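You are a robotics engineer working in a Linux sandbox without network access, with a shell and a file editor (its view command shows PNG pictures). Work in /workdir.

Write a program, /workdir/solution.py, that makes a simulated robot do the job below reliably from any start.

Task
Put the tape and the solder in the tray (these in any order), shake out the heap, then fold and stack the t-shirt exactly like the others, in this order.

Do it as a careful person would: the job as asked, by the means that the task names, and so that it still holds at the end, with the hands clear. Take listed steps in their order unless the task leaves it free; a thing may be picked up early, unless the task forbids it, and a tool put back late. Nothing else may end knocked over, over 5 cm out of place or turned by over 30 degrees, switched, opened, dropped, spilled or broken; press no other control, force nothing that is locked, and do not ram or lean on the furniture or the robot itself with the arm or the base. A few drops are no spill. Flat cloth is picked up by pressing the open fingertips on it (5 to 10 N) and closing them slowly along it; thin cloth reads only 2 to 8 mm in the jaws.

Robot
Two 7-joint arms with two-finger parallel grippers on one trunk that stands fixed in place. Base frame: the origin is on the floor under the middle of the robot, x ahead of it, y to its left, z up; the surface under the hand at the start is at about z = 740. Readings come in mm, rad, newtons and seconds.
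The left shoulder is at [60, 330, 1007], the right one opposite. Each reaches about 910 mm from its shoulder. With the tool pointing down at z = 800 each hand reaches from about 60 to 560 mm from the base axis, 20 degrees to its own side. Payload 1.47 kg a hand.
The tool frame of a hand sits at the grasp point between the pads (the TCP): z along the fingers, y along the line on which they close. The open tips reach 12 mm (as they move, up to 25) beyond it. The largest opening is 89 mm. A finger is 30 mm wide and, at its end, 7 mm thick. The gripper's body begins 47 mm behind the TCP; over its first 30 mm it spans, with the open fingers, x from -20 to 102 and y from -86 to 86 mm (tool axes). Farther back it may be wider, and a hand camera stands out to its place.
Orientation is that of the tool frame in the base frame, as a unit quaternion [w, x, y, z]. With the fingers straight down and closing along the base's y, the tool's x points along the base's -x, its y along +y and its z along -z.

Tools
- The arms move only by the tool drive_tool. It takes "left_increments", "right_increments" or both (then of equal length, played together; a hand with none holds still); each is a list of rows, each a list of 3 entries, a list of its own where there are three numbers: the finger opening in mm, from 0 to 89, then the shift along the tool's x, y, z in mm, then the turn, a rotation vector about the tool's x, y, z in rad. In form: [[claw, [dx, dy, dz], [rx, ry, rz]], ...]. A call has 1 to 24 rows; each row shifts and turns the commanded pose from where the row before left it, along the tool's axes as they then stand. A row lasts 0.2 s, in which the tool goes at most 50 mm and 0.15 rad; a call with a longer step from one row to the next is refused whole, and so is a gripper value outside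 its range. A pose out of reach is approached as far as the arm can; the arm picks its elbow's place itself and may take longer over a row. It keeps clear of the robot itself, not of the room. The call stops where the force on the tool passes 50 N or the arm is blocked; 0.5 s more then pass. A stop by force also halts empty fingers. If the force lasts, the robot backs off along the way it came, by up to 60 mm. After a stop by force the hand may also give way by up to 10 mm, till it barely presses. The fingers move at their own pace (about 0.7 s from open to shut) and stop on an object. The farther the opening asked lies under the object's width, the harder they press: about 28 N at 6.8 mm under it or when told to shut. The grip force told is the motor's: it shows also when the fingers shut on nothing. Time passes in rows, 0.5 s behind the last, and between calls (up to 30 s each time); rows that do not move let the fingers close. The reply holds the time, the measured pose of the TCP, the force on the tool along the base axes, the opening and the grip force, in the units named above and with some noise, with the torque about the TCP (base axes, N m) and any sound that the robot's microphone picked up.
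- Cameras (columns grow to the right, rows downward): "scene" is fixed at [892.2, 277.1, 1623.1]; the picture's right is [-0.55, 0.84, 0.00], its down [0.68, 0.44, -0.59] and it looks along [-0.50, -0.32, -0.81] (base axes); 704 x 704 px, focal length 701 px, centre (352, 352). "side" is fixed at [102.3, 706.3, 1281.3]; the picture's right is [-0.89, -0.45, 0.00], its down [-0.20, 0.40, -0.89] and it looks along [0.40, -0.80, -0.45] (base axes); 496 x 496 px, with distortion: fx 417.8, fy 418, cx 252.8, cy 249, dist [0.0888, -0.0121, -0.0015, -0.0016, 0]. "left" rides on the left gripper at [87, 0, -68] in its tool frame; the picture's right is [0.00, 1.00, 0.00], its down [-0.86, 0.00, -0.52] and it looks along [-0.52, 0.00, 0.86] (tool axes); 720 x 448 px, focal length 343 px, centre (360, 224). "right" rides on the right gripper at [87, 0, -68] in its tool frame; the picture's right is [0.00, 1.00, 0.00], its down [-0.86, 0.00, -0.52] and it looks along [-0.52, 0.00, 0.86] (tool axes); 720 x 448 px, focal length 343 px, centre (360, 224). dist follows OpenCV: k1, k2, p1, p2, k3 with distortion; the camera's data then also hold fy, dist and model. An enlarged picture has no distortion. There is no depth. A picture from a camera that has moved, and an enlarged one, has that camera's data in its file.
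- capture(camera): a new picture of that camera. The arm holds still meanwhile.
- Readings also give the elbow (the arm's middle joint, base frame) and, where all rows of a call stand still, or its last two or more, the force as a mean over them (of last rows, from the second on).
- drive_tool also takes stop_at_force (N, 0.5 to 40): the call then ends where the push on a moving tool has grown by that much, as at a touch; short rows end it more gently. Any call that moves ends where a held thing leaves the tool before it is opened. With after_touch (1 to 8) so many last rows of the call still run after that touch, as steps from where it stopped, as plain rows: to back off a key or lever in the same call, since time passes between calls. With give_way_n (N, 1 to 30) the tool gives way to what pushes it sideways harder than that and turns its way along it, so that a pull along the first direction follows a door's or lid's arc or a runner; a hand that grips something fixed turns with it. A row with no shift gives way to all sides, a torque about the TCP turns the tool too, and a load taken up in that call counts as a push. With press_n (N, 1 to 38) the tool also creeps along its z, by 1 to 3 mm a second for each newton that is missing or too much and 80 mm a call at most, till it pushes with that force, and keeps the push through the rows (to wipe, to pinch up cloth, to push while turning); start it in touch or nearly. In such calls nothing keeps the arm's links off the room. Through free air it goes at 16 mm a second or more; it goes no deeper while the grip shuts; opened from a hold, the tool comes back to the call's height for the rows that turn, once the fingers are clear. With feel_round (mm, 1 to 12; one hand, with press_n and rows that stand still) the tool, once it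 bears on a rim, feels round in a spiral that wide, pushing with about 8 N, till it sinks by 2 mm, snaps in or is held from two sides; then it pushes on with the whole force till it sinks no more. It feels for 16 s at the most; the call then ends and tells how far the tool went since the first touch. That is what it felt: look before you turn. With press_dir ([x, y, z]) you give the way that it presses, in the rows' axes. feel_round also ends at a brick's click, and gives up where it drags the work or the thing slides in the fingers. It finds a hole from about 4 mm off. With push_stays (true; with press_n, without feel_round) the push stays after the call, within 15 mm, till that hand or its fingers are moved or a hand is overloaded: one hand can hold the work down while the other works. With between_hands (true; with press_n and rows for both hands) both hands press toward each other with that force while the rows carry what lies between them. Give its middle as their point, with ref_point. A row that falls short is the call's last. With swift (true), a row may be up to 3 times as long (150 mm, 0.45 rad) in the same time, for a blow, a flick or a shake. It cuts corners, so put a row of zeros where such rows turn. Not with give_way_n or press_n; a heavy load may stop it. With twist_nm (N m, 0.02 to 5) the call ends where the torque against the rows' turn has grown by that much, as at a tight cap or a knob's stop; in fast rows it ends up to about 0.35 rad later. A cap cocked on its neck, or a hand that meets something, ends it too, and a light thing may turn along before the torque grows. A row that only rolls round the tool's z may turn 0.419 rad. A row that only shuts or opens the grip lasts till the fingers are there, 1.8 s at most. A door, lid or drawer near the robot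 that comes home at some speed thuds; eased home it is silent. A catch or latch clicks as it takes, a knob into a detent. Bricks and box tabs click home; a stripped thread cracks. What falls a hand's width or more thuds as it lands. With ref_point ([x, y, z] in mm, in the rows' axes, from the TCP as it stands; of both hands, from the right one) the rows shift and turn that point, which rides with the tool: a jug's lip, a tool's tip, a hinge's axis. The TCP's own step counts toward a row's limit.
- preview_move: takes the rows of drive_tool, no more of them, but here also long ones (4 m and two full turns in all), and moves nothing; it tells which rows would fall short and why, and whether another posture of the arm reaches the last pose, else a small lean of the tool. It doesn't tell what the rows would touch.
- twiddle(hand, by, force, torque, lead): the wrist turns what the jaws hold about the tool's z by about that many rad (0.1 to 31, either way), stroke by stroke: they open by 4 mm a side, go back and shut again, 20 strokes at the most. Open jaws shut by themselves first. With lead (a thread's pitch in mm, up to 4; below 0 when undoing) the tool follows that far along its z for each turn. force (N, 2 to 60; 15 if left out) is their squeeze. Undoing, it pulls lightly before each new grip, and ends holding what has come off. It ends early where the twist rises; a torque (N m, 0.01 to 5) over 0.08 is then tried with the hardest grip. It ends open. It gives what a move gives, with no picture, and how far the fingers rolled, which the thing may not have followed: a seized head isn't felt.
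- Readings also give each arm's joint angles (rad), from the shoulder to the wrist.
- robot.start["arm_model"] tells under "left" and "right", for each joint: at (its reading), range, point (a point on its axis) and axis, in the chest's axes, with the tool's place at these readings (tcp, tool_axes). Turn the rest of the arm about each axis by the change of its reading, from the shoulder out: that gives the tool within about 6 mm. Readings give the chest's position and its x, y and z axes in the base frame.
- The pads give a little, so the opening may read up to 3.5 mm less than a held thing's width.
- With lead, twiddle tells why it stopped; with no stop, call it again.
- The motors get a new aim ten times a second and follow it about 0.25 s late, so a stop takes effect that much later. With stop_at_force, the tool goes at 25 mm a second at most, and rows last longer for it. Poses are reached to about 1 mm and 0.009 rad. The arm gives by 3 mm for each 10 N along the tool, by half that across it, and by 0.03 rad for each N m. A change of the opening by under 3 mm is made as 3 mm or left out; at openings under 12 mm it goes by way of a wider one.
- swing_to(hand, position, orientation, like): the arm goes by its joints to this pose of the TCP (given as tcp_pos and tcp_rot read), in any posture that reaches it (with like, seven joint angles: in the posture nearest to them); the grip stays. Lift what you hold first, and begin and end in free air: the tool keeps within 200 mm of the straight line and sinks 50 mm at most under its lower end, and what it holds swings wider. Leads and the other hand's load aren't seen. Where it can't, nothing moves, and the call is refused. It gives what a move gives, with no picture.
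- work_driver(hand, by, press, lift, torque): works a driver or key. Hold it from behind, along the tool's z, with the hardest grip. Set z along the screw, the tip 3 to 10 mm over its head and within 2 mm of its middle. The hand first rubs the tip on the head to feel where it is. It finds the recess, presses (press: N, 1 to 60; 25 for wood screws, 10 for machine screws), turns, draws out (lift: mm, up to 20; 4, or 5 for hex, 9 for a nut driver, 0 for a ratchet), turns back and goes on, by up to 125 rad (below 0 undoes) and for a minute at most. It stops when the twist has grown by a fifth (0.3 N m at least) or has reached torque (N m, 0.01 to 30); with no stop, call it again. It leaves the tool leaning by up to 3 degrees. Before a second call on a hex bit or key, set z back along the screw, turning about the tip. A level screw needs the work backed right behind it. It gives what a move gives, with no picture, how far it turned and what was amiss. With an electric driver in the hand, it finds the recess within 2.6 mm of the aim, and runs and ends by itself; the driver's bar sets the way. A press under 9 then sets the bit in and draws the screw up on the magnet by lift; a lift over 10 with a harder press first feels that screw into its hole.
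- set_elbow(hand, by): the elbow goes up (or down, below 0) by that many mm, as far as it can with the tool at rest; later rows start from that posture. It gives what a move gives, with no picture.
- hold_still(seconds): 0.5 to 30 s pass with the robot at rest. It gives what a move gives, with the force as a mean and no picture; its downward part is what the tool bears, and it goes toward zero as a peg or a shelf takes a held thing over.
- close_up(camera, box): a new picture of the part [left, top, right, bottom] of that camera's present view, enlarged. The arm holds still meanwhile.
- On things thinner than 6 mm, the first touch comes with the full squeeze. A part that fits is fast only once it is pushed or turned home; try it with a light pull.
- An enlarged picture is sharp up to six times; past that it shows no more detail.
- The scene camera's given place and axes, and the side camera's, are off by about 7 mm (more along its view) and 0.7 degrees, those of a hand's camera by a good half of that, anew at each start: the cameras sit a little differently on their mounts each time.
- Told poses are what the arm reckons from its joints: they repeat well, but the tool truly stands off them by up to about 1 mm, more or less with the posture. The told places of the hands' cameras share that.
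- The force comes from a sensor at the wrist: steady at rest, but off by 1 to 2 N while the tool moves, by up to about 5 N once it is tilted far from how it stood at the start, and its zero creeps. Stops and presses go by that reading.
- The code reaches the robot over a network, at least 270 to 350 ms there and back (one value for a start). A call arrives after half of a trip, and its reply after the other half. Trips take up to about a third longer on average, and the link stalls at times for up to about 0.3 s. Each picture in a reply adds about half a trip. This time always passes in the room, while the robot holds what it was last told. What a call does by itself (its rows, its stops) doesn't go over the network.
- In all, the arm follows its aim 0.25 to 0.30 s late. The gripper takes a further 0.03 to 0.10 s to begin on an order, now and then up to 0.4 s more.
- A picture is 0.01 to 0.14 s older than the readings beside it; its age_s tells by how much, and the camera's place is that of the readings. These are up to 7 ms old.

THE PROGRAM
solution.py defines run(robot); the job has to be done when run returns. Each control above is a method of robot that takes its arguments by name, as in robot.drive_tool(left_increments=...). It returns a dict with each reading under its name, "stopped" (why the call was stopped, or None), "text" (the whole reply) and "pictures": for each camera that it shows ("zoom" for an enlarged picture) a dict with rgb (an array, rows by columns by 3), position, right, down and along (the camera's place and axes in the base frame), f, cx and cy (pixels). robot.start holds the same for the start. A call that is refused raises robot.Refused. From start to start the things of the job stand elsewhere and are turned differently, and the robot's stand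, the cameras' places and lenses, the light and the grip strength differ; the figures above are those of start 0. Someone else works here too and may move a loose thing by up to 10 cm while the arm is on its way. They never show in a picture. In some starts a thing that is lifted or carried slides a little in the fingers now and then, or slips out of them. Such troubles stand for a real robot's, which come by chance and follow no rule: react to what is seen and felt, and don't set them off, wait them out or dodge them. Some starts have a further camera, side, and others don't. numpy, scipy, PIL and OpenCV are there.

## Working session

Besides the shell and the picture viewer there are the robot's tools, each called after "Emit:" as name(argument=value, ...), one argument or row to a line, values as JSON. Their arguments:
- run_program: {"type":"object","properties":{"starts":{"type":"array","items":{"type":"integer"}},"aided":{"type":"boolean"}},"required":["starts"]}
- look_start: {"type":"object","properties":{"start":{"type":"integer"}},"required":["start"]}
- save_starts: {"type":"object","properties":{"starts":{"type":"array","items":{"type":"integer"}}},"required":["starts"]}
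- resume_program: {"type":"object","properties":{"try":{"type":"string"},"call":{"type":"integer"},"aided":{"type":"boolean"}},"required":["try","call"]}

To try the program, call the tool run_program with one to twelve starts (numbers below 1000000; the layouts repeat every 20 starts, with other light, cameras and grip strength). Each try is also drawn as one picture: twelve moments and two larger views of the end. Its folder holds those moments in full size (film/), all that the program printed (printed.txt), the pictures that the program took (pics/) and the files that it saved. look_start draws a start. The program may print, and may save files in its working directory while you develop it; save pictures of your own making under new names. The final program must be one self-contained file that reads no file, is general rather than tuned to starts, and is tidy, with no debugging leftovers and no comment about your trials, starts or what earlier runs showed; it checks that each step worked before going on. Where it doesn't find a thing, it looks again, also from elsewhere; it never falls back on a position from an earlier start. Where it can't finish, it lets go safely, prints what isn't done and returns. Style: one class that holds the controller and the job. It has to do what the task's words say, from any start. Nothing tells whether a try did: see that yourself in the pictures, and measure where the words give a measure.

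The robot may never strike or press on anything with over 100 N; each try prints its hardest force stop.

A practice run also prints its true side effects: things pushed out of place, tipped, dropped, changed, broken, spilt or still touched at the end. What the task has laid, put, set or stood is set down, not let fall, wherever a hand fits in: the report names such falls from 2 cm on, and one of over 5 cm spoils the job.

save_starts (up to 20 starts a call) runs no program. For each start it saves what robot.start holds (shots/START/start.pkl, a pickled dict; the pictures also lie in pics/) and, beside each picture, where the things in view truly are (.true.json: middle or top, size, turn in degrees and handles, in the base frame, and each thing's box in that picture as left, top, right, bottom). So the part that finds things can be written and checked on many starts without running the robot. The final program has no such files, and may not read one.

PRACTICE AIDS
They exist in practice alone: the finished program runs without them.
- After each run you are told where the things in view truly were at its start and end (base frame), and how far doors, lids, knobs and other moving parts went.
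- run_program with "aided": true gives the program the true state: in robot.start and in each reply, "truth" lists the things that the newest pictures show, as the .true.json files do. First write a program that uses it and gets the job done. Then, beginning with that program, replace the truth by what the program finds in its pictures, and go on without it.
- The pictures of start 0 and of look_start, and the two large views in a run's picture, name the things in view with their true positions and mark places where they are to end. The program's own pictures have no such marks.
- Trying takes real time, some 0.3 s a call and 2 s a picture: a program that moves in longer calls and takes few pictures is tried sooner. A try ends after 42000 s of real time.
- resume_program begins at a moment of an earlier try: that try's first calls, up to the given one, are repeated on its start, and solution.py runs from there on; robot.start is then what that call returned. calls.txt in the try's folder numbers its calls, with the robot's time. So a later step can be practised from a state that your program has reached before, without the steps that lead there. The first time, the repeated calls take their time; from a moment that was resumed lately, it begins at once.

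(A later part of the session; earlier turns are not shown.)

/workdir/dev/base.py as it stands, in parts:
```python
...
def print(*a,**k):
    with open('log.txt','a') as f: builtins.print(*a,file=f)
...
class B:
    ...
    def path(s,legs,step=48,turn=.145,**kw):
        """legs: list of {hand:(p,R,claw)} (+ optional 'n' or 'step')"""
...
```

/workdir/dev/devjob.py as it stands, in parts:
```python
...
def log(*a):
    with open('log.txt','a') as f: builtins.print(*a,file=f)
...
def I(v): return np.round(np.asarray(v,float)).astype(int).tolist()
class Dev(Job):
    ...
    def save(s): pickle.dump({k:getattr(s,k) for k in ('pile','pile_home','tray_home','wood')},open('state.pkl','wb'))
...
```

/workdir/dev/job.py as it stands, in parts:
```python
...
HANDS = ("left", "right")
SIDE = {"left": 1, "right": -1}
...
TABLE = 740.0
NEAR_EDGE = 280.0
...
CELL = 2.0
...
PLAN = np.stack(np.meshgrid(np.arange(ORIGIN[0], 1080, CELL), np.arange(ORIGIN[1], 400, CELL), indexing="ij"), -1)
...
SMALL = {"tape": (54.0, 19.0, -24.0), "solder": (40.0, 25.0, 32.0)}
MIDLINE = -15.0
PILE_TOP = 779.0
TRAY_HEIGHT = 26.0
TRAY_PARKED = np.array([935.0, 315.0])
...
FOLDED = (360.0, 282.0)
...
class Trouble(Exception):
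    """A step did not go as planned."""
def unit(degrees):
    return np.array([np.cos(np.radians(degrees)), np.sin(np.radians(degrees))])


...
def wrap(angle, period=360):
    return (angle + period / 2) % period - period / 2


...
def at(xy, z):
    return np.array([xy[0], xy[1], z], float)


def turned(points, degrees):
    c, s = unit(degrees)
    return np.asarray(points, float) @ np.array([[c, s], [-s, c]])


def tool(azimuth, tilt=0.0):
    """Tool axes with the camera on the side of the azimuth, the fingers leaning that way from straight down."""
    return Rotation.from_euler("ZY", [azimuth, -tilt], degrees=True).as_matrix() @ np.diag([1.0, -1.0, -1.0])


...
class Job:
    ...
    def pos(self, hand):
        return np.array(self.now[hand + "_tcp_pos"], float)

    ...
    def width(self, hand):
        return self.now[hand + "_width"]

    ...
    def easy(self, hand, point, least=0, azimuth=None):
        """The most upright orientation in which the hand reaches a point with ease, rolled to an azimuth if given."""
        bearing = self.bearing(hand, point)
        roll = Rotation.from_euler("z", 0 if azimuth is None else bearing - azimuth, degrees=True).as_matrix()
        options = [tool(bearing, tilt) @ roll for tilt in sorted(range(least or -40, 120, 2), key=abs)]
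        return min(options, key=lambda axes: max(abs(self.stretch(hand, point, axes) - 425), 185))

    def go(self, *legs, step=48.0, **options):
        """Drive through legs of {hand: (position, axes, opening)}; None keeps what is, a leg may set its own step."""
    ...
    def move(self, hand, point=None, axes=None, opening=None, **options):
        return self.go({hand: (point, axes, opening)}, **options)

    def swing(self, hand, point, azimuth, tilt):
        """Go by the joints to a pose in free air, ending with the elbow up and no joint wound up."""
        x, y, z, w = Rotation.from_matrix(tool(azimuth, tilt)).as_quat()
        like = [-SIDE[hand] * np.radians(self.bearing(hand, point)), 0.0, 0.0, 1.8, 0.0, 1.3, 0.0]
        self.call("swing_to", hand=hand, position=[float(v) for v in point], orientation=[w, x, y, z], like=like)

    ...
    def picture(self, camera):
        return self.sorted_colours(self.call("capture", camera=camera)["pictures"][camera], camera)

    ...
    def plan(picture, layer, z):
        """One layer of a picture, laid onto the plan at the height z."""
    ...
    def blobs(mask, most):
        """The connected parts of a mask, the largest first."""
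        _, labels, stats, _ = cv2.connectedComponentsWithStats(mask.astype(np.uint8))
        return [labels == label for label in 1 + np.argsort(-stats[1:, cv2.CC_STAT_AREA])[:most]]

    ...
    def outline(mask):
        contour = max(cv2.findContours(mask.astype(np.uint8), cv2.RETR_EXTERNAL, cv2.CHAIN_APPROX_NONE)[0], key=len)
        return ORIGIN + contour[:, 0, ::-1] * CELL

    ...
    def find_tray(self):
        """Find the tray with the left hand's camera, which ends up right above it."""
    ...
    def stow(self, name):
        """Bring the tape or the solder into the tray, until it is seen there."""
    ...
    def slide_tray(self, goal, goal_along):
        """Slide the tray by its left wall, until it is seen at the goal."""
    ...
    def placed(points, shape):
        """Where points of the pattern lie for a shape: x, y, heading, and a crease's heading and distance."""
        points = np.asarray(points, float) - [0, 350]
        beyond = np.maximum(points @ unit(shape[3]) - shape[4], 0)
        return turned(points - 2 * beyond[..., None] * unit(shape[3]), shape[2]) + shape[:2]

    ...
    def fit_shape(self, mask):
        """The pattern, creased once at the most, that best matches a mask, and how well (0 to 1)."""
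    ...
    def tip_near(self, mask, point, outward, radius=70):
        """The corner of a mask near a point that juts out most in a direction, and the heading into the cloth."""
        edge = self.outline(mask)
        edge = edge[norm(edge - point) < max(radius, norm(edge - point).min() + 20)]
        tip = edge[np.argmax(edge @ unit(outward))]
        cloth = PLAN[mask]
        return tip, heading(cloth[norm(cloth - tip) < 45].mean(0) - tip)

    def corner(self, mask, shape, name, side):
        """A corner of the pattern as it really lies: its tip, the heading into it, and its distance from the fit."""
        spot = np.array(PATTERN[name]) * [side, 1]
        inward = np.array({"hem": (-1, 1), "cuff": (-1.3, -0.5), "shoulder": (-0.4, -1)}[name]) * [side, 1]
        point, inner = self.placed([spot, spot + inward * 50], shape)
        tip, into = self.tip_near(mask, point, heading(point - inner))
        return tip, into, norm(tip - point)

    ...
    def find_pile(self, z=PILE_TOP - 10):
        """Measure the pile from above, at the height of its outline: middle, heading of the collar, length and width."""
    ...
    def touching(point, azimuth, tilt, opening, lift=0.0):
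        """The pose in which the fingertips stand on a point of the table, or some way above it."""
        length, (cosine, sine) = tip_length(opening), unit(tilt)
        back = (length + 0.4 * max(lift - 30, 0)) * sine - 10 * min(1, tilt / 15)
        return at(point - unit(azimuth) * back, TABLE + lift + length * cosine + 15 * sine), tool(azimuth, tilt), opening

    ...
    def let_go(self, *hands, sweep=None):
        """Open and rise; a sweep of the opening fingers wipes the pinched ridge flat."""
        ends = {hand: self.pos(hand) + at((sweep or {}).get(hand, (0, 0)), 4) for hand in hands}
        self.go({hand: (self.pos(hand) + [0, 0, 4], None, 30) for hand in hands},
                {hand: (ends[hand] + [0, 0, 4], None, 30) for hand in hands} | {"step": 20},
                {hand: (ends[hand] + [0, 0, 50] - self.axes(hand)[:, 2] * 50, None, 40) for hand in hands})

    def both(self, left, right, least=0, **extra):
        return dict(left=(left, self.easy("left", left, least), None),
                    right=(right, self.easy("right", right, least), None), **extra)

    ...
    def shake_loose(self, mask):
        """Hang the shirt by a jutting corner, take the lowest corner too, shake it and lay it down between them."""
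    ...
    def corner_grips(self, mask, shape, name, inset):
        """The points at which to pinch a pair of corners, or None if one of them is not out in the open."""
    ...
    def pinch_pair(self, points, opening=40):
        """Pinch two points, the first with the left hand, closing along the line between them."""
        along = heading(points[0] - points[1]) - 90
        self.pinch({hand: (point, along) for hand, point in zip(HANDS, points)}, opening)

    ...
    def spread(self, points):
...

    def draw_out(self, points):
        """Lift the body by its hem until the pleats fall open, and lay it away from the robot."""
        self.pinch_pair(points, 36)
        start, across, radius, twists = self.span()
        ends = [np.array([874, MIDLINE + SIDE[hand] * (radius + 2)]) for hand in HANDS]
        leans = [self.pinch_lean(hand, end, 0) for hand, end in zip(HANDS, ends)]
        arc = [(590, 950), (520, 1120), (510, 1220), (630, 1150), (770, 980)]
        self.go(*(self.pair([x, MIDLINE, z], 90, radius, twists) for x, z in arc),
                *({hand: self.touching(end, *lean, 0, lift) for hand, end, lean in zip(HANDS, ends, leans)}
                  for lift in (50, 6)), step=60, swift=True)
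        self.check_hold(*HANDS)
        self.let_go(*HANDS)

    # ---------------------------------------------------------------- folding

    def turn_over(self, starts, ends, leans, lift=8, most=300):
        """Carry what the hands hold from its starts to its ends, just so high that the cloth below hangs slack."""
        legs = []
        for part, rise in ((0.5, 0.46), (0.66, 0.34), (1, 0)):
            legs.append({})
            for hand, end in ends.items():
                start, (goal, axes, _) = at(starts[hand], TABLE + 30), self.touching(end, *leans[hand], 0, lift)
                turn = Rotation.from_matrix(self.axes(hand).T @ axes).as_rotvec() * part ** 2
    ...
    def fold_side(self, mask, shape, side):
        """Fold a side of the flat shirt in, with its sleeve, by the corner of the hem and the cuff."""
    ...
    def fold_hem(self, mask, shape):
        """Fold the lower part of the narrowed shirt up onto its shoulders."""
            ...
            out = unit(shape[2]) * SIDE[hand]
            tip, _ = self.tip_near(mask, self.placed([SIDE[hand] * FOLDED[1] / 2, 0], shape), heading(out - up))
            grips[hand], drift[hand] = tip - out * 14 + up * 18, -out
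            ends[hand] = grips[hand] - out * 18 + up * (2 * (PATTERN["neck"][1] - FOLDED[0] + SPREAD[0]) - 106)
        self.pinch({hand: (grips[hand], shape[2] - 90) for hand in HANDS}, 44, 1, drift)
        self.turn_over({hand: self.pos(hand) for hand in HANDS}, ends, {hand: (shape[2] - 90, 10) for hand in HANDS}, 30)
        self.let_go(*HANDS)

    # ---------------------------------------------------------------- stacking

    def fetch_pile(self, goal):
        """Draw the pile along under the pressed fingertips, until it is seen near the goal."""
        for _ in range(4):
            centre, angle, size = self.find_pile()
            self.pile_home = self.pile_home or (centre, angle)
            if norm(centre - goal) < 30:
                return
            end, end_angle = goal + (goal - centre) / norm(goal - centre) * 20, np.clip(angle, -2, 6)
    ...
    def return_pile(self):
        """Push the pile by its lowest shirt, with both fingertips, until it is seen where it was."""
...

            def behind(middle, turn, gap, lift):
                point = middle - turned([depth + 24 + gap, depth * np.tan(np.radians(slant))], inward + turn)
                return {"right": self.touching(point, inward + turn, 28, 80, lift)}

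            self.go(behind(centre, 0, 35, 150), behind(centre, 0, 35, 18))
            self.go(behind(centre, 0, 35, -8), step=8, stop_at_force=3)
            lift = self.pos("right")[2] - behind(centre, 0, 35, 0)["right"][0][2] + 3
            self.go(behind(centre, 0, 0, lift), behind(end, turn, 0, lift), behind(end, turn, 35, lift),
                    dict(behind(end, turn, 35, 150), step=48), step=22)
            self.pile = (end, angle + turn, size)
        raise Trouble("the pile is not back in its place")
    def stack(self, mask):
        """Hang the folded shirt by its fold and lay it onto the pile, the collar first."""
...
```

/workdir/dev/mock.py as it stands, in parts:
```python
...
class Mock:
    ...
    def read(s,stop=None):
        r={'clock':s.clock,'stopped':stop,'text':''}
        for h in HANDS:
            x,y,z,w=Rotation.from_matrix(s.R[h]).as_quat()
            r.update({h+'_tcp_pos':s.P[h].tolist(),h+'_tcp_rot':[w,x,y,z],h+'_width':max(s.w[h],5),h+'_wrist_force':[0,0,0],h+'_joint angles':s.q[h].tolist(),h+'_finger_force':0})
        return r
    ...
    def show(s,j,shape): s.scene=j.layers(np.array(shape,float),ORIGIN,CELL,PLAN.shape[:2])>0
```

View /workdir/view/a.png

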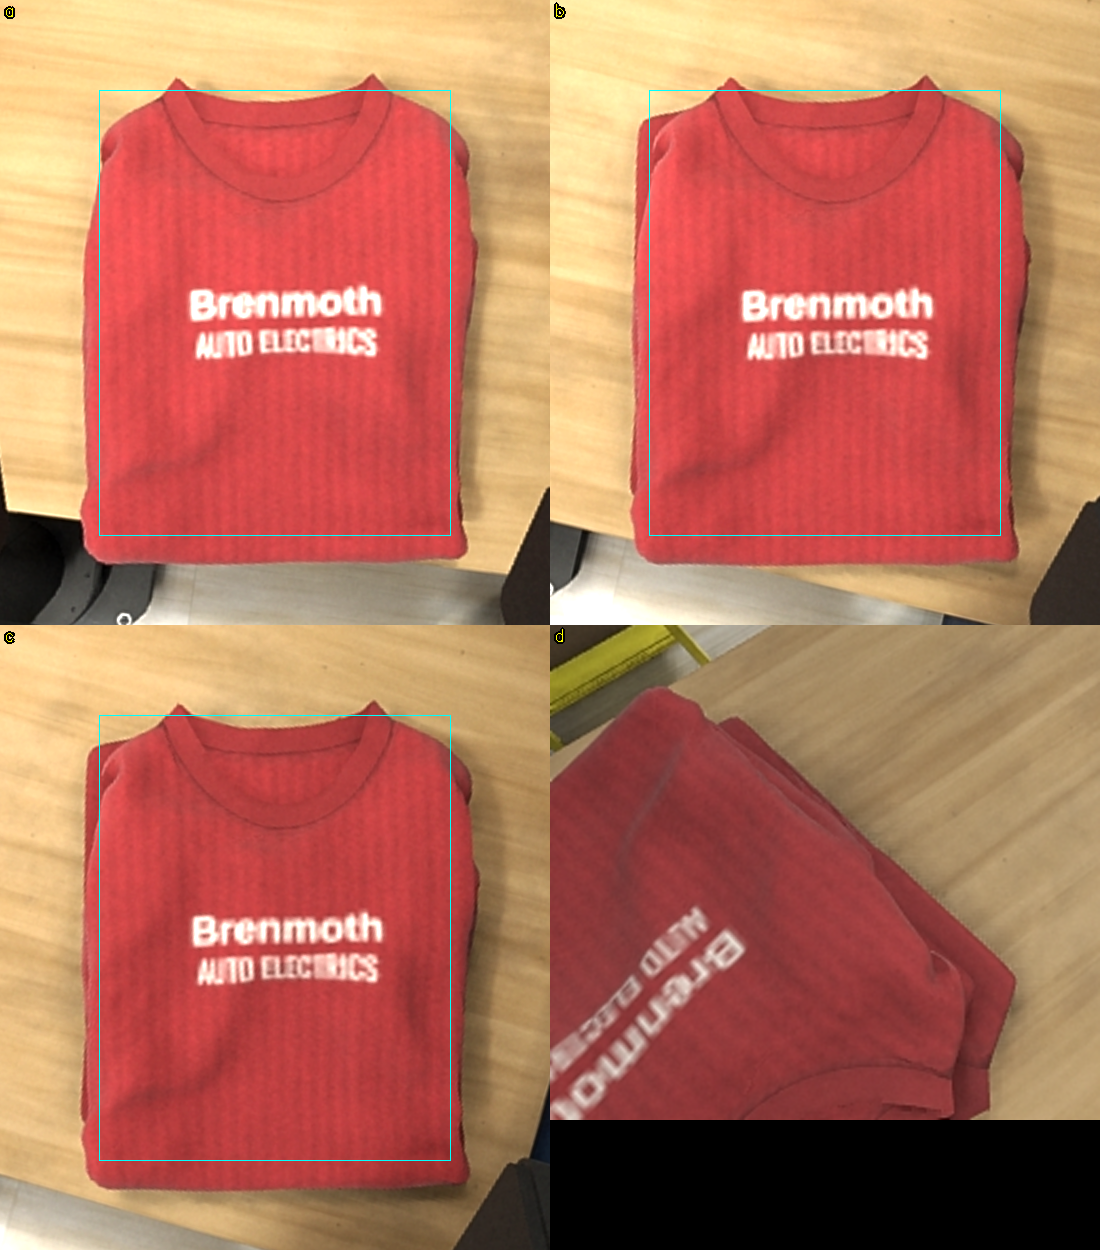

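```bash
cd /workdir; python3 - <<'E'
s=open('dev/job.py').read()
def sub(a,b):
    global s
    assert s.count(a)==1,(a,s.count(a)); s=s.replace(a,b)
sub('''            def behind(middle, turn, gap, lift):
                point = middle - turned([depth + 24 + gap, depth * np.tan(np.radians(slant))], inward + turn)
                return {"right": self.touching(point, inward + turn, 28, 80, lift)}

            self.go(behind(centre, 0, 35, 150), behind(centre, 0, 35, 18))
            self.go(behind(centre, 0, 35, -8), step=8, stop_at_force=3)
            lift = self.pos("right")[2] - behind(centre, 0, 35, 0)["right"][0][2] + 3
            self.go(behind(centre, 0, 0, lift), behind(end, turn, 0, lift), behind(end, turn, 35, lift),
                    dict(behind(end, turn, 35, 150), step=48), step=22)
''','''            def behind(middle, turn, gap, z):
                point = middle - turned([depth + 18 + gap, depth * np.tan(np.radians(slant))], inward + turn)
                return {"right": (at(point, z), tool(inward + turn + 180, -10), 76)}

            self.go(behind(centre, 0, 40, 920), behind(centre, 0, 40, TABLE + 36))
            self.go(behind(centre, 0, 40, TABLE + 10), step=8, stop_at_force=3)
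            z = self.pos("right")[2] + 3
            self.go(behind(centre, 0, 0, z), behind(end, turn, 0, z), behind(end, turn, 40, z),
                    dict(behind(end, turn, 40, 900), step=48), step=22)
''')
sub('''    # ---------------------------------------------------------------- folding
''','''    def lies_ready(self, mask, shape, match):
        """Whether the shirt lies flat and straight before the robot, hem away, with all its corners out."""
        return (match > 0.935 and shape[4] > 450 and abs(wrap(shape[2] - 90)) < 7
                and np.all(abs(self.placed([0, 0], shape) - [HEM, MIDLINE]) < 35)
                and all(self.corner(mask, shape, name, side)[2] < 40 for name in ("hem", "cuff") for side in (1, -1)))

    def shake_out(self):
        """Shake the shirt out until it lies ready for folding, face down; gives its mask and its shape."""
        mask, letters = self.survey()
        for _ in range(10):
            try:
                shape, match = self.fit_shape(mask)
                face_up = letters > 1500
                if not face_up and self.lies_ready(mask, shape, match):
                    return mask, self.frame(mask, shape)
                cuffs = self.corner_grips(mask, shape, "cuff", 18) if match > 0.86 else None
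                if cuffs is None:
                    self.shake_loose(mask)
                else:
                    self.spread(cuffs[::-1] if face_up else cuffs)
                    self.draw_out(self.survey()[0])
            except Trouble as trouble:
                print(f"shaking out: {trouble}")
                self.set_down()
            mask, letters = self.survey()
        raise Trouble("the shirt would not lie flat")

    # ---------------------------------------------------------------- folding
''')
sub('''    def draw_out(self, points):
        """Lift the body by its hem until the pleats fall open, and lay it away from the robot."""
        self.pinch_pair(points, 36)
''','''    def draw_out(self, mask):
        """Lift the body by its hem until the pleats fall open, and lay it away from the robot."""
        hem = np.percentile(PLAN[mask][:, 0], 97)
        tips = [self.tip_near(mask, [hem, MIDLINE + 240 * side], 45 * side, 120) for side in (1, -1)]
        if np.any(abs(tips[0][0] - tips[1][0] - [0, 470]) > [110, 70]):
            raise Trouble("the corners of the hem do not lie free")
        self.pinch_pair([tip + unit(into) * 24 for tip, into in tips], 36)
''')
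sub("np.array([874, MIDLINE","np.array([HEM - 31, MIDLINE")
sub("MIDLINE = -15.0\n","MIDLINE = -15.0\nHEM = 905.0\n")
sub('''    def both(self, left, right''','''    def set_down(self):
        """After trouble: bring what is still held down onto the table, and let go there."""
        holding = [hand for hand in HANDS if self.claw[hand] == 0 and 1 <= self.width(hand) < 14]
        for hand in HANDS:
            if hand not in holding:
                self.go({hand: (self.pos(hand) + [0, 0, 30], None, 40)})
                if holding and max(self.pos(other)[2] for other in holding) > 830:
                    self.go({hand: ([420, 420 * SIDE[hand], 1150], tool(0, 30), None)}, step=90, swift=True)
        if holding:
            middle = np.mean([self.pos(hand) for hand in holding], 0)
            if middle[2] > 830 or middle[0] < NEAR_EDGE + 60:
                places = [{hand: self.pos(hand) - middle + [x, -60, z] for hand in holding}
                          for x, z in ((430, max(middle[2], 1150)), (560, 950), (680, TABLE + 45))]
                self.go(*({hand: (point, self.easy(hand, point), None) for hand, point in place.items()}
                          for place in places), step=60, swift=True)
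            self.let_go(*holding)

    def both(self, left, right''')
sub('''    # ---------------------------------------------------------------- stacking
''','''    def side_edge(self, mask, shape, side):
        """How far from the shirt's middle its edge runs on one side: at the least, typically and at the most."""
        across, up = (turned(self.outline(mask) - shape[:2], -shape[2]) + [0, 350]).T
        return np.percentile(side * across[(side * across > 60) & (up > 60) & (up < 570)], [5, 50, 98])

    def fold(self, mask, shape):
        """Fold the flat shirt to the size of those on the pile; gives its mask."""
        for side in (1, -1):
            self.fold_side(mask, shape, side)
            mask, _ = self.survey()
            least, _, most = self.side_edge(mask, shape, side) - FOLDED[1] / 2
            if least < -45 or most > 35:
                raise Trouble("a side did not fold straight")
        self.fold_hem(mask, shape)
        mask, _ = self.survey()
        if mask.sum() * CELL ** 2 > 1.1 * np.prod(FOLDED):
            raise Trouble("the hem did not fold over")
        return mask

    # ---------------------------------------------------------------- stacking
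''')
s+='''
    def overhang(self):
        """By how much the shirt on the pile juts out over the pile's far, left, near and right edge."""
        centre, angle, size = self.pile
        self.move("right", at(centre - [45, 0], 1210), tool(0, 32), 89, step=90, swift=True)
        mask = ndimage.binary_opening(self.plan(self.picture("right"), "cloth", PILE_TOP + 7) > 0.5, iterations=3)
        edge = turned(self.outline(self.blobs(mask, 1)[0]) - centre, -angle)
        return np.concatenate([edge.max(0) - size / 2, -edge.min(0) - size / 2])

    # ---------------------------------------------------------------- the job

    def do_shirt(self):
        for _ in range(3):
            try:
                mask = self.fold(*self.shake_out())
                self.fetch_pile(np.array([480, self.outline(mask)[:, 1].min() - 205]))
                self.stack(self.survey()[0])
                self.move("left", [440, 150, 1150], tool(-10, 30), step=90, swift=True)
                print("overhang", self.overhang())
                return
            except Trouble as trouble:
                print(f"shirt: {trouble}")
                self.set_down()
                if self.pile_home:
                    self.return_pile()
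        raise Trouble("the shirt is not folded and stacked")

    def attempt(self, step, *arguments):
        """Do a step; if it fails, say so and free the hands."""
        try:
            step(*arguments)
            return True
        except Trouble as trouble:
            print(f"Not done: {trouble}")
            return False

    def prepare(self):
        self.swing("left", [480, 300, 1080], 0, 25)
        self.swing("right", [450, -200, 1100], 20, 25)
        for name in SMALL:
            self.stow(name)
        self.find_pile()
        self.tray_home = self.find_tray()
        self.slide_tray(TRAY_PARKED, 90)

    def run(self):
        if self.attempt(self.prepare):
            self.attempt(self.do_shirt)
        if self.pile_home:
            self.attempt(self.return_pile)
        if self.tray_home:
            self.attempt(self.slide_tray, *self.tray_home)


def run(robot):
    Job(robot).run()
'''
open('dev/job.py','w').write(s)
d=open('dev/devjob.py').read()
d+='''    def side_edge(s,*a):
        e=super().side_edge(*a); log('   edge',a[2],I(e)); return e
    def lies_ready(s,m,sh,q):
        r=super().lies_ready(m,sh,q); log('   ready',r,'hem',I(s.placed([0,0],sh)),[I(s.corner(m,sh,n,k)[2]) for n in ('hem','cuff') for k in (1,-1)]); return r
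    def frame(s,m,sh):
        r=super().frame(m,sh); log('   frame',np.round(r,1).tolist()); return r
    def survey(s):
        s.save(); return super().survey()
'''
open('dev/devjob.py','w').write(d)
E
cat > /tmp/m/t.py <<'E'
import sys; sys.path.insert(0,'/workdir/dev')
from mock import *
open('log.txt','w')
r=Mock(); j=Dev(r)
r.set_elbow=lambda **a:r.read()
r.show(j,[555,-15,90,0,600]); m,_=j.survey(); s,q=j.fit_shape(m); print(j.lies_ready(m,s,q)); s=j.frame(m,s)
j.fold_side(m,s,1); j.survey(); j.fold_side(m,s,-1)
r.scene&=abs(PLAN[...,1]+15)<141; m,_=j.survey(); print(j.side_edge(m,s,1)); j.fold_hem(m,s)
r.scene&=PLAN[...,0]<575; m,_=j.survey(); j.pile=(np.array([480,-360.]),5,np.array([356,281])); j.stack(m)
j.survey(); r.show(j,[555,-15,90,0,600]); m,_=j.survey(); c=j.corner_grips(m,s,'cuff',18); j.spread(c[::-1]); r.scene&=PLAN[...,0]<660; j.draw_out(j.survey()[0])
E
cd /tmp/m; python3 t.py; cut -c1-200 log.txt | grep -v capture
```

```text
True
[138. 138. 138.]
      gap ((360, 4, 4), 0) q6min [(1.2), (1.2)]
1 survey/survey 1 r0(+0) c1.1  l[440,150,1290] w5.0 F[0,0,0] q[0.6,-0.5,-0.0,1.9,-0.3,1.2,0.4] | r[440,-210,1290] w5.0 F[0,0,0] q[0.3,-0.6,0.1,1.9,-0.2,1.2,0.4] ['']
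   mask 1 area 334100 letters 0.0
   fit [554, -14, 90, 0, 600] 0.99
   ready True hem [904, -14] [5, 2, 1, 2]
   frame [556.0, -14.0, 90.0, 0.0, 900.0]
   pinch {'right': ([412, 320], 90, [92, 35])} (40,)
      gap ((197, 6, 4), 7) q6min [(1.2), (0.3)]
4 pinch/pinch 15 r1(+1) c5.7  r[412,316,769] w5.0 F[0,0,0] q[0.9,0.9,0.2,1.5,0.6,0.3,-1.1] ['']
   pinch {'left': ([862, 210], 0, [1, 30])} (40,)
      gap ((216, 3, 5), 19) q6min [(0.5), (0.2)]
5 pinch/pinch 19 r1(+0) c10.4  l[860,190,767] w5.0 F[0,0,0] q[0.3,1.2,-0.2,0.9,0.1,0.5,0.2] | r[412,148,825] w5.0 F[0,0,0] q[0.2,0.5,0.7,2.1,1.0,0.2,-1.7] ['']
6 <module>/fold_side 0 r1(+0) c10.4  l[860,190,767] w5.0 F[0,0,0] q[0.3,1.2,-0.2,0.9,0.1,0.5,0.2] ['']
      gap ((134, 3, 4), 9) q6min [(0.2), (0.2)]
7 fold_side/turn_over 9 r1(+0) c13.0  l[853,28,775] w5.0 F[0,0,0] q[0.6,1.4,-0.6,0.9,0.1,0.2,0.7] | r[412,-24,773] w5.0 F[0,0,0] q[0.6,0.3,0.1,2.3,-0.0,0.6,-0.8] ['']
      gap ((111, 3, 5), 4) q6min [(0.1), (0.6)]
8 fold_side/let_go 4 r1(+0) c14.7  l[815,19,861] w40.0 F[0,0,0] q[0.8,1.1,-0.6,1.3,0.0,0.1,0.6] | r[412,-24,877] w40.0 F[0,0,0] q[0.6,0.1,0.1,2.2,-0.0,0.8,-0.8] ['']
      gap ((111, 3, 5), 0) q6min [(0.1), (0.8)]
9 survey/survey 7 r1(+0) c16.9  l[440,150,1290] w5.0 F[0,0,0] q[1.6,-0.7,-0.5,1.8,-0.8,1.5,0.8] | r[440,-210,1290] w5.0 F[0,0,0] q[0.2,-0.6,0.1,1.9,-0.1,1.2,0.4] ['']
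10 survey/swing 0 r1(+0) c16.9  l[440,150,1290] w5.0 F[0,0,0] q[0.4,-0.5,0.1,1.9,-0.2,1.2,0.3] ['']
   mask 2 area 334100 letters 0.0
   pinch {'left': ([413, -346], -90, [-92, 35])} (40,)
      gap ((220, 4, 6), 7) q6min [(0.4), (1.2)]
13 pinch/pinch 14 r1(+0) c21.4  l[413,-342,769] w5.0 F[0,0,0] q[0.9,1.0,0.2,1.3,0.5,0.4,-1.1] ['']
   pinch {'right': ([870, -242], 0, [1, 30])} (40,)
      gap ((236, 5, 3), 19) q6min [(0.2), (0.5)]
14 pinch/pinch 19 r1(+0) c26.0  l[413,-176,825] w5.0 F[0,0,0] q[0.3,0.6,0.7,2.0,0.9,0.2,-1.6] | r[868,-222,767] w5.0 F[0,0,0] q[0.1,1.2,0.0,0.9,-0.2,0.5,0.2] ['']
15 <module>/fold_side 0 r1(+0) c26.0  r[868,-222,767] w5.0 F[0,0,0] q[0.1,1.2,0.0,0.9,-0.2,0.5,0.2] ['']
      gap ((136, 4, 3), 9) q6min [(0.2), (0.2)]
16 fold_side/turn_over 9 r1(+0) c28.6  l[413,-6,773] w5.0 F[0,0,0] q[0.8,0.4,0.0,2.2,-0.0,0.6,-0.8] | r[861,-52,775] w5.0 F[0,0,0] q[0.5,1.4,-0.4,0.9,-0.3,0.2,0.9] ['']
      gap ((115, 5, 3), 4) q6min [(0.6), (0.2)]
17 fold_side/let_go 4 r1(+0) c30.3  l[413,-6,877] w40.0 F[0,0,0] q[0.8,0.2,0.0,2.1,-0.0,0.9,-0.8] | r[823,-41,861] w40.0 F[0,0,0] q[0.7,1.0,-0.5,1.3,-0.3,0.2,0.9] ['']
      gap ((115, 5, 3), 0) q6min [(0.9), (0.1)]
18 survey/survey 7 r1(+0) c32.5  l[440,150,1290] w5.0 F[0,0,0] q[0.4,-0.5,0.1,1.9,-0.2,1.2,0.4] | r[440,-210,1290] w5.0 F[0,0,0] q[1.2,-0.7,-0.4,1.9,-0.7,1.4,0.8] ['']
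19 survey/swing 0 r1(+0) c32.5  r[440,-210,1290] w5.0 F[0,0,0] q[0.3,-0.6,0.1,1.9,-0.2,1.2,0.4] ['']
   mask 3 area 185692 letters 0.0
   edge 1 [138, 138, 138]
   pinch {'left': ([888, 106], 0, [0, 50]), 'right': ([884, -140], 0, [3, 40])} (44,)
      gap ((202, 6, 6), 13) q6min [(0.2), (0.3)]
22 pinch/pinch 13 r2(+0) c36.8  l[879,84,768] w5.0 F[0,0,0] q[0.3,1.4,-0.1,0.7,-0.7,0.3,1.0] | r[878,-118,770] w5.0 F[0,0,0] q[0.2,1.3,0.0,0.7,-0.4,0.4,0.5] ['']
      gap ((202, 6, 6), 0) q6min [(0.1), (0.3)]
23 fold_hem/turn_over 20 r2(+0) c41.6  l[352,88,797] w5.0 F[0,0,0] q[0.6,-0.0,0.1,2.7,-0.3,0.4,1.0] | r[348,-122,797] w5.0 F[0,0,0] q[0.4,-0.1,0.2,2.8,-0.3,0.3,0.9] ['']
      gap ((210, 4, 4), 0) q6min [(0.4), (0.3)]
24 fold_hem/let_go 4 r2(+0) c43.3  l[344,88,900] w40.0 F[0,0,0] q[0.7,-0.3,0.1,2.6,-0.1,0.7,0.8] | r[340,-122,900] w40.0 F[0,0,0] q[0.5,-0.4,0.2,2.7,-0.0,0.7,0.7] ['']
      gap ((210, 4, 4), 0) q6min [(0.7), (0.7)]
25 survey/survey 5 r2(+0) c45.1  l[440,150,1290] w5.0 F[0,0,0] q[0.6,-0.5,-0.0,1.9,-0.3,1.2,0.4] | r[440,-210,1290] w5.0 F[0,0,0] q[0.4,-0.6,0.1,1.9,-0.2,1.2,0.4] ['']
   mask 4 area 92732 letters 0.0
   pinch {'left': ([560, 98], 270, [-90, 0]), 'right': ([558, -130], 270, [-88, 0])} (60,)
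      gap ((228, 4, 4), 5) q6min [(0.7), (0.6)]
28 pinch/pinch 11 r2(+0) c49.0  l[530,98,769] w5.0 F[0,0,0] q[0.8,0.5,-0.4,2.0,0.3,0.7,-1.3] | r[528,-130,769] w5.0 F[0,0,0] q[0.2,0.5,0.2,2.1,-0.2,0.6,2.1] ['']
      gap ((228, 4, 4), 0) q6min [(0.4), (0.6)]
29 <module>/stack 24 r2(+0) c54.6  l[653,-228,1159] w5.0 F[0,0,0] q[1.0,0.7,-0.4,1.1,0.4,0.4,-1.0] | r[673,-460,1159] w5.0 F[0,0,0] q[-0.3,0.3,0.1,1.1,-0.0,1.4,1.3] ['']
      gap ((198, 4, 3), 23) q6min [(0.4), (0.6)]
30 <module>/stack 23 r2(+0) c60.1  l[319,-258,824] w5.0 F[0,0,0] q[1.4,0.8,-0.4,1.4,0.3,1.0,-0.5] | r[340,-489,824] w5.0 F[0,0,0] q[-0.4,-0.2,-0.1,2.8,-0.0,0.6,0.9] ['']
      gap ((197, 4, 3), 4) q6min [(1.0), (0.6)]
31 stack/let_go 4 r2(+0) c61.7  l[319,-258,928] w40.0 F[0,0,0] q[1.4,0.7,-0.4,1.3,0.3,1.3,-0.5] | r[340,-489,928] w40.0 F[0,0,0] q[-0.4,-0.5,-0.1,2.6,-0.0,1.0,1.0] ['']
      gap ((197, 4, 3), 0) q6min [(1.1), (1.0)]
32 survey/survey 7 r2(+0) c64.0  l[440,150,1290] w5.0 F[0,0,0] q[1.3,-0.6,-0.4,1.8,-0.7,1.4,0.7] | r[440,-210,1290] w5.0 F[0,0,0] q[0.1,-0.6,0.2,1.9,-0.1,1.2,0.3] ['']
33 survey/swing 0 r2(+0) c64.0  l[440,150,1290] w5.0 F[0,0,0] q[0.4,-0.5,0.1,1.9,-0.2,1.2,0.3] ['']
   mask 5 area 92732 letters 0.0
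      gap ((360, 6, 6), 0) q6min [(1.2), (1.2)]
36 survey/survey 1 r3(+0) c65.8  l[440,150,1290] w5.0 F[0,0,0] q[0.4,-0.5,0.1,1.9,-0.2,1.2,0.3] | r[440,-210,1290] w5.0 F[0,0,0] q[0.1,-0.6,0.2,1.9,-0.1,1.2,0.3] ['']
   mask 6 area 304132 letters 0.0Traceback (most recent call last):
  File "/tmp/m/t.py", line 10, in <module>
    j.survey(); r.show(j,[555,-15,90,0,600]); m,_=j.survey(); c=j.corner_grips(m,s,'cuff',18); j.spread(c[::-1]); r.scene&=PLAN[...,0]<660; j.draw_out(j.survey()[0])
                                                                                                        ~^^^^^^
TypeError: 'NoneType' object is not subscriptable
```

```bash
cd /tmp/m; cat > t.py <<'E'
import sys; sys.path.insert(0,'/workdir/dev')
from mock import *
open('log.txt','w')
for sh in ([555,-15,90,0,600],[649, -81, 39, 316, 136],[640,-100,140,224,136]):
    r=Mock(); j=Dev(r)
    r.set_elbow=lambda **a:r.read()
    r.show(j,sh); m,_=j.survey(); s,q=j.fit_shape(m)
    c=j.corner_grips(m,s,'cuff',18); log(c); j.spread(c[::-1])
E
python3 t.py; cut -c1-200 log.txt | grep -v capture
```

```text
      gap ((360, 4, 4), 0) q6min [(1.2), (1.2)]
1 survey/survey 1 r0(+0) c1.1  l[440,150,1290] w5.0 F[0,0,0] q[0.6,-0.5,-0.0,1.9,-0.3,1.2,0.4] | r[440,-210,1290] w5.0 F[0,0,0] q[0.3,-0.6,0.1,1.9,-0.2,1.2,0.4] ['']
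   mask 1 area 334100 letters 0.0
   fit [554, -14, 90, 0, 600] 0.99
[array([412.35297312, 320.15445385]), array([ 412.7912043 , -346.21772853])]
   pinch {'left': ([412, 320], 0, [-2, 0]), 'right': ([413, -346], 0, [2, 0])} (50,)
      gap ((360, 6, 6), 0) q6min [(0.4), (0.4)]
4 pinch/pinch 12 r1(+1) c5.1  l[412,320,765] w5.0 F[0,0,0] q[0.6,0.1,-0.6,2.7,0.1,0.4,-0.1] | r[413,-346,765] w5.0 F[0,0,0] q[0.3,0.1,-0.4,2.7,0.1,0.4,-0.1] ['']
      gap ((87, 4, 3), 17) q6min [(0.4), (0.4)]
5 spread/change_hands 22 r1(+0) c10.4  l[340,0,774] w5.0 F[0,0,0] q[0.8,0.2,0.0,2.4,-0.0,0.5,2.4] | r[660,0,774] w5.0 F[0,0,0] q[0.6,1.0,-0.1,1.1,0.1,1.1,-1.2] ['']
      gap ((155, 4, 3), 4) q6min [(0.5), (1.1)]
6 change_hands/let_go 4 r1(+0) c12.0  l[340,0,878] w40.0 F[0,0,0] q[0.8,-0.0,0.0,2.3,-0.0,0.8,2.4] | r[660,0,878] w40.0 F[0,0,0] q[0.6,0.9,-0.1,1.0,0.1,1.3,-1.2] ['']
      gap ((155, 4, 3), 0) q6min [(0.8), (0.9)]
7 spread/change_hands 10 r1(+0) c14.9  l[660,162,880] w40.0 F[0,0,0] q[0.7,0.7,-0.5,1.5,0.4,1.1,0.1] | r[340,-178,880] w40.0 F[0,0,0] q[0.9,-0.4,-0.4,2.7,-0.2,0.9,0.7] ['']
   pinch {'left': ([660, -8], -90, [-89, 0]), 'right': ([340, -8], -90, [-91, 0])} (50,)
      gap ((152, 3, 4), 4) q6min [(1.1), (0.5)]
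8 pinch/pinch 10 r1(+0) c17.7  l[660,-8,765] w5.0 F[0,0,0] q[0.6,1.0,-0.2,1.1,0.2,1.1,-1.1] | r[340,-8,765] w5.0 F[0,0,0] q[0.9,0.2,-0.0,2.4,0.0,0.5,2.4] ['']
      gap ((153, 3, 4), 1) q6min [(1.1), (0.5)]
9 spread/lay_out 13 r1(+0) c21.2  l[520,275,1440] w5.0 F[0,0,0] q[0.7,-0.2,-0.4,1.1,-0.2,1.4,0.2] | r[520,-305,1440] w5.0 F[0,0,0] q[1.0,-0.3,-0.7,1.1,-0.3,1.5,0.2] ['']
      gap ((580, 6, 6), 0) q6min [(1.4), (1.4)]
10 tauten/tauten 15 r1(+0) c23.4 force changed l[520,317,1440] w5.0 F[0,0,0] q[0.7,-0.2,-0.5,1.1,-0.1,1.4,0.1] | r[520,-347,1440] w5.0 F[0,0,0] q[1.0,-0.3,-0.7,1.1,-0.3,1.4,0.2] ['']
   taut 663.9999999999997
      gap ((492, 2, 2), 13) q6min [(0.3), (0.4)]
11 spread/lay_out 22 r1(+0) c28.7  l[240,313,920] w5.0 F[0,0,0] q[0.7,-0.9,-0.5,2.8,-0.3,1.5,0.5] | r[240,-343,920] w5.0 F[0,0,0] q[0.7,-1.0,-0.7,2.8,-0.4,1.6,0.5] ['']
      gap ((653, 4, 5), 2) q6min [(0.5), (0.5)]
12 spread/lay_out 7 r1(+0) c30.9  l[375,313,770] w5.0 F[0,0,0] q[1.0,-0.1,-1.0,2.8,-0.1,0.5,0.2] | r[375,-343,770] w5.0 F[0,0,0] q[1.3,-0.2,-1.5,2.7,-0.5,0.5,0.4] ['']
      gap ((656, 4, 4), 0) q6min [(0.5), (0.5)]
13 lay_out/let_go 4 r1(+0) c32.6  l[377,313,874] w40.0 F[0,0,0] q[0.8,-0.5,-0.8,2.7,-0.4,0.9,0.4] | r[377,-343,874] w40.0 F[0,0,0] q[0.9,-0.6,-0.9,2.6,-0.6,1.0,0.4] ['']
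      gap ((360, 4, 4), 0) q6min [(1.2), (1.2)]
1 survey/survey 1 r0(+0) c1.1  l[440,150,1290] w5.0 F[0,0,0] q[0.6,-0.5,-0.0,1.9,-0.3,1.2,0.4] | r[440,-210,1290] w5.0 F[0,0,0] q[0.3,-0.6,0.1,1.9,-0.2,1.2,0.4] ['']
   mask 1 area 250488 letters 0.0
   fit [651, -82, 39, 316, 133] 0.991
[array([734.59613645, 232.00987434]), array([ 299.86117447, -179.48982113])]
   pinch {'left': ([735, 232], -47, [-48, 0]), 'right': ([300, -179], -47, [-48, 0])} (50,)
      gap ((360, 6, 6), 0) q6min [(1.0), (0.4)]
4 pinch/pinch 12 r1(+1) c5.1  l[735,232,765] w5.0 F[0,0,0] q[0.4,1.0,-0.4,1.1,0.4,1.1,-0.9] | r[300,-179,765] w5.0 F[0,0,0] q[0.2,-0.1,0.4,2.9,0.2,0.4,1.3] ['']
      gap ((162, 3, 4), 19) q6min [(-0.0), (0.4)]
5 spread/change_hands 21 r1(+0) c10.2  l[660,0,774] w5.0 F[0,0,0] q[0.6,1.0,-0.3,1.1,0.2,1.1,-1.2] | r[340,0,774] w5.0 F[0,0,0] q[0.0,0.3,0.8,2.4,-0.5,0.6,2.8] ['']
      gap ((142, 3, 4), 4) q6min [(1.1), (0.6)]
6 change_hands/let_go 4 r1(+0) c11.8  l[660,0,878] w40.0 F[0,0,0] q[0.6,0.9,-0.3,1.0,0.2,1.3,-1.2] | r[340,0,878] w40.0 F[0,0,0] q[-0.2,-0.0,1.1,2.3,0.0,0.8,2.5] ['']
      gap ((142, 3, 4), 0) q6min [(0.9), (0.8)]
7 spread/change_hands 10 r1(+0) c14.7  l[340,162,880] w40.0 F[0,0,0] q[1.1,-0.4,-0.6,2.7,-0.3,0.9,0.8] | r[660,-178,880] w40.0 F[0,0,0] q[0.0,0.6,0.3,1.5,-0.2,1.1,0.4] ['']
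   pinch {'left': ([340, -8], 90, [90, 0]), 'right': ([660, -8], 90, [88, 0])} (50,)
      gap ((209, 4, 3), 4) q6min [(0.5), (1.1)]
8 pinch/pinch 10 r1(+0) c17.5  l[340,-8,765] w5.0 F[0,0,0] q[1.1,0.3,-0.2,2.4,0.1,0.5,2.3] | r[660,-8,765] w5.0 F[0,0,0] q[0.2,1.1,0.5,1.1,-0.5,1.1,-0.8] ['']
      gap ((208, 4, 3), 1) q6min [(0.5), (1.1)]
9 spread/lay_out 13 r1(+0) c20.9  l[520,275,1440] w5.0 F[0,0,0] q[1.4,-0.3,-0.8,1.1,-0.5,1.5,0.4] | r[520,-305,1440] w5.0 F[0,0,0] q[-0.4,-0.2,0.4,1.1,0.1,1.4,0.0] ['']
      gap ((580, 6, 6), 0) q6min [(1.5), (1.4)]
10 tauten/tauten 15 r1(+0) c23.2 force changed l[520,317,1440] w5.0 F[0,0,0] q[1.4,-0.4,-0.8,1.1,-0.5,1.5,0.3] | r[520,-347,1440] w5.0 F[0,0,0] q[-0.5,-0.2,0.3,1.1,0.2,1.4,-0.1] ['']
   taut 664.0
      gap ((342, 2, 2), 21) q6min [(0.4), (0.2)]
11 spread/lay_out 22 r1(+0) c28.4  l[240,313,920] w5.0 F[0,0,0] q[2.5,1.0,-2.5,2.8,0.4,1.5,-0.4] | r[240,-343,920] w5.0 F[0,0,0] q[-0.5,-0.8,0.4,2.8,0.2,1.4,-0.3] ['']
      gap ((351, 2, 2), 0) q6min [(0.5), (0.4)]
12 spread/lay_out 7 r1(+0) c30.7  l[375,313,770] w5.0 F[0,0,0] q[1.9,0.2,-1.8,2.8,0.4,0.5,-0.2] | r[375,-343,770] w5.0 F[0,0,0] q[-0.6,-0.1,0.6,2.8,0.1,0.4,-0.1] ['']
      gap ((434, 2, 2), 4) q6min [(0.5), (0.4)]
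13 lay_out/let_go 4 r1(+0) c32.4  l[377,313,874] w40.0 F[0,0,0] q[2.3,0.6,-2.2,2.7,0.5,1.0,-0.4] | r[377,-343,874] w40.0 F[0,0,0] q[-0.6,-0.4,0.6,2.7,0.3,0.9,-0.2] ['']
      gap ((360, 4, 4), 0) q6min [(1.2), (1.2)]
1 survey/survey 1 r0(+0) c1.1  l[440,150,1290] w5.0 F[0,0,0] q[0.6,-0.5,-0.0,1.9,-0.3,1.2,0.4] | r[440,-210,1290] w5.0 F[0,0,0] q[0.3,-0.6,0.1,1.9,-0.2,1.2,0.4] ['']
   mask 1 area 250132 letters 0.0
   fit [641, -101, 140, 224, 133] 0.988
[array([289.62584598,   7.06507206]), array([ 779.31760888, -424.23243568])]
   pinch {'left': ([290, 7], 49, [50, 0]), 'right': ([779, -424], 49, [48, 10])} (50,)
      gap ((327, 4, 0), 6) q6min [(0.4), (0.9)]
4 pinch/pinch 13 r1(+1) c5.3  l[290,7,765] w5.0 F[0,0,0] q[0.5,0.2,0.4,2.5,-0.2,0.5,2.0] | r[781,-422,767] w5.0 F[0,0,0] q[0.0,1.2,-0.4,0.9,0.6,1.1,-1.2] ['']
      gap ((65, 4, 3), 13) q6min [(0.5), (1.0)]
5 spread/change_hands 18 r1(+0) c9.8  l[340,0,774] w5.0 F[0,0,0] q[0.5,0.3,0.4,2.4,-0.2,0.5,2.6] | r[660,0,774] w5.0 F[0,0,0] q[0.7,1.0,-0.3,1.1,0.3,1.1,-1.2] ['']
      gap ((133, 4, 3), 4) q6min [(0.5), (1.1)]
6 change_hands/let_go 4 r1(+0) c11.4  l[340,0,878] w40.0 F[0,0,0] q[0.4,-0.0,0.4,2.3,0.0,0.8,2.5] | r[660,0,878] w40.0 F[0,0,0] q[0.7,0.9,-0.4,1.0,0.3,1.3,-1.2] ['']
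      gap ((133, 4, 3), 0) q6min [(0.8), (0.9)]
7 spread/change_hands 10 r1(+0) c14.2  l[660,162,880] w40.0 F[0,0,0] q[0.4,0.6,-0.1,1.5,0.1,1.1,0.2] | r[340,-178,880] w40.0 F[0,0,0] q[1.2,-0.5,-0.7,2.7,-0.4,0.9,0.8] ['']
   pinch {'left': ([660, -8], -90, [-89, 0]), 'right': ([340, -8], -90, [-91, 0])} (50,)
      gap ((182, 3, 4), 4) q6min [(1.1), (0.5)]
8 pinch/pinch 10 r1(+0) c17.1  l[660,-8,765] w5.0 F[0,0,0] q[0.4,1.0,0.2,1.1,-0.2,1.1,-1.0] | r[340,-8,765] w5.0 F[0,0,0] q[1.2,0.3,-0.3,2.4,0.2,0.5,2.3] ['']
      gap ((182, 3, 4), 1) q6min [(1.1), (0.5)]
9 spread/lay_out 13 r1(+0) c20.6  l[520,275,1440] w5.0 F[0,0,0] q[0.2,-0.2,-0.0,1.1,-0.0,1.4,0.1] | r[520,-305,1440] w5.0 F[0,0,0] q[1.6,-0.4,-0.8,1.1,-0.7,1.6,0.4] ['']
      gap ((580, 6, 6), 0) q6min [(1.4), (1.6)]
10 tauten/tauten 15 r1(+0) c22.8 force changed l[520,317,1440] w5.0 F[0,0,0] q[0.2,-0.2,-0.1,1.1,0.0,1.4,0.0] | r[520,-347,1440] w5.0 F[0,0,0] q[1.5,-0.5,-0.8,1.1,-0.7,1.6,0.3] ['']
   taut 664.0
      gap ((654, 4, 5), 22) q6min [(0.2), (0.4)]
11 spread/lay_out 22 r1(+0) c28.1  l[240,313,920] w5.0 F[0,0,0] q[0.2,-0.8,-0.1,2.8,-0.0,1.4,0.2] | r[240,-343,920] w5.0 F[0,0,0] q[0.8,-1.0,-0.7,2.8,-0.5,1.6,0.5] ['']
      gap ((653, 4, 5), 2) q6min [(0.4), (0.5)]
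12 spread/lay_out 7 r1(+0) c30.3  l[375,313,770] w5.0 F[0,0,0] q[0.2,-0.0,-0.1,2.8,-0.0,0.4,0.1] | r[375,-343,770] w5.0 F[0,0,0] q[1.3,-0.3,-1.5,2.7,-0.5,0.5,0.4] ['']
      gap ((656, 4, 4), 0) q6min [(0.4), (0.5)]
13 lay_out/let_go 4 r1(+0) c31.9  l[377,313,874] w40.0 F[0,0,0] q[0.2,-0.4,-0.1,2.7,-0.1,0.9,0.1] | r[377,-343,874] w40.0 F[0,0,0] q[0.9,-0.6,-0.9,2.6,-0.6,1.0,0.4] ['']
```

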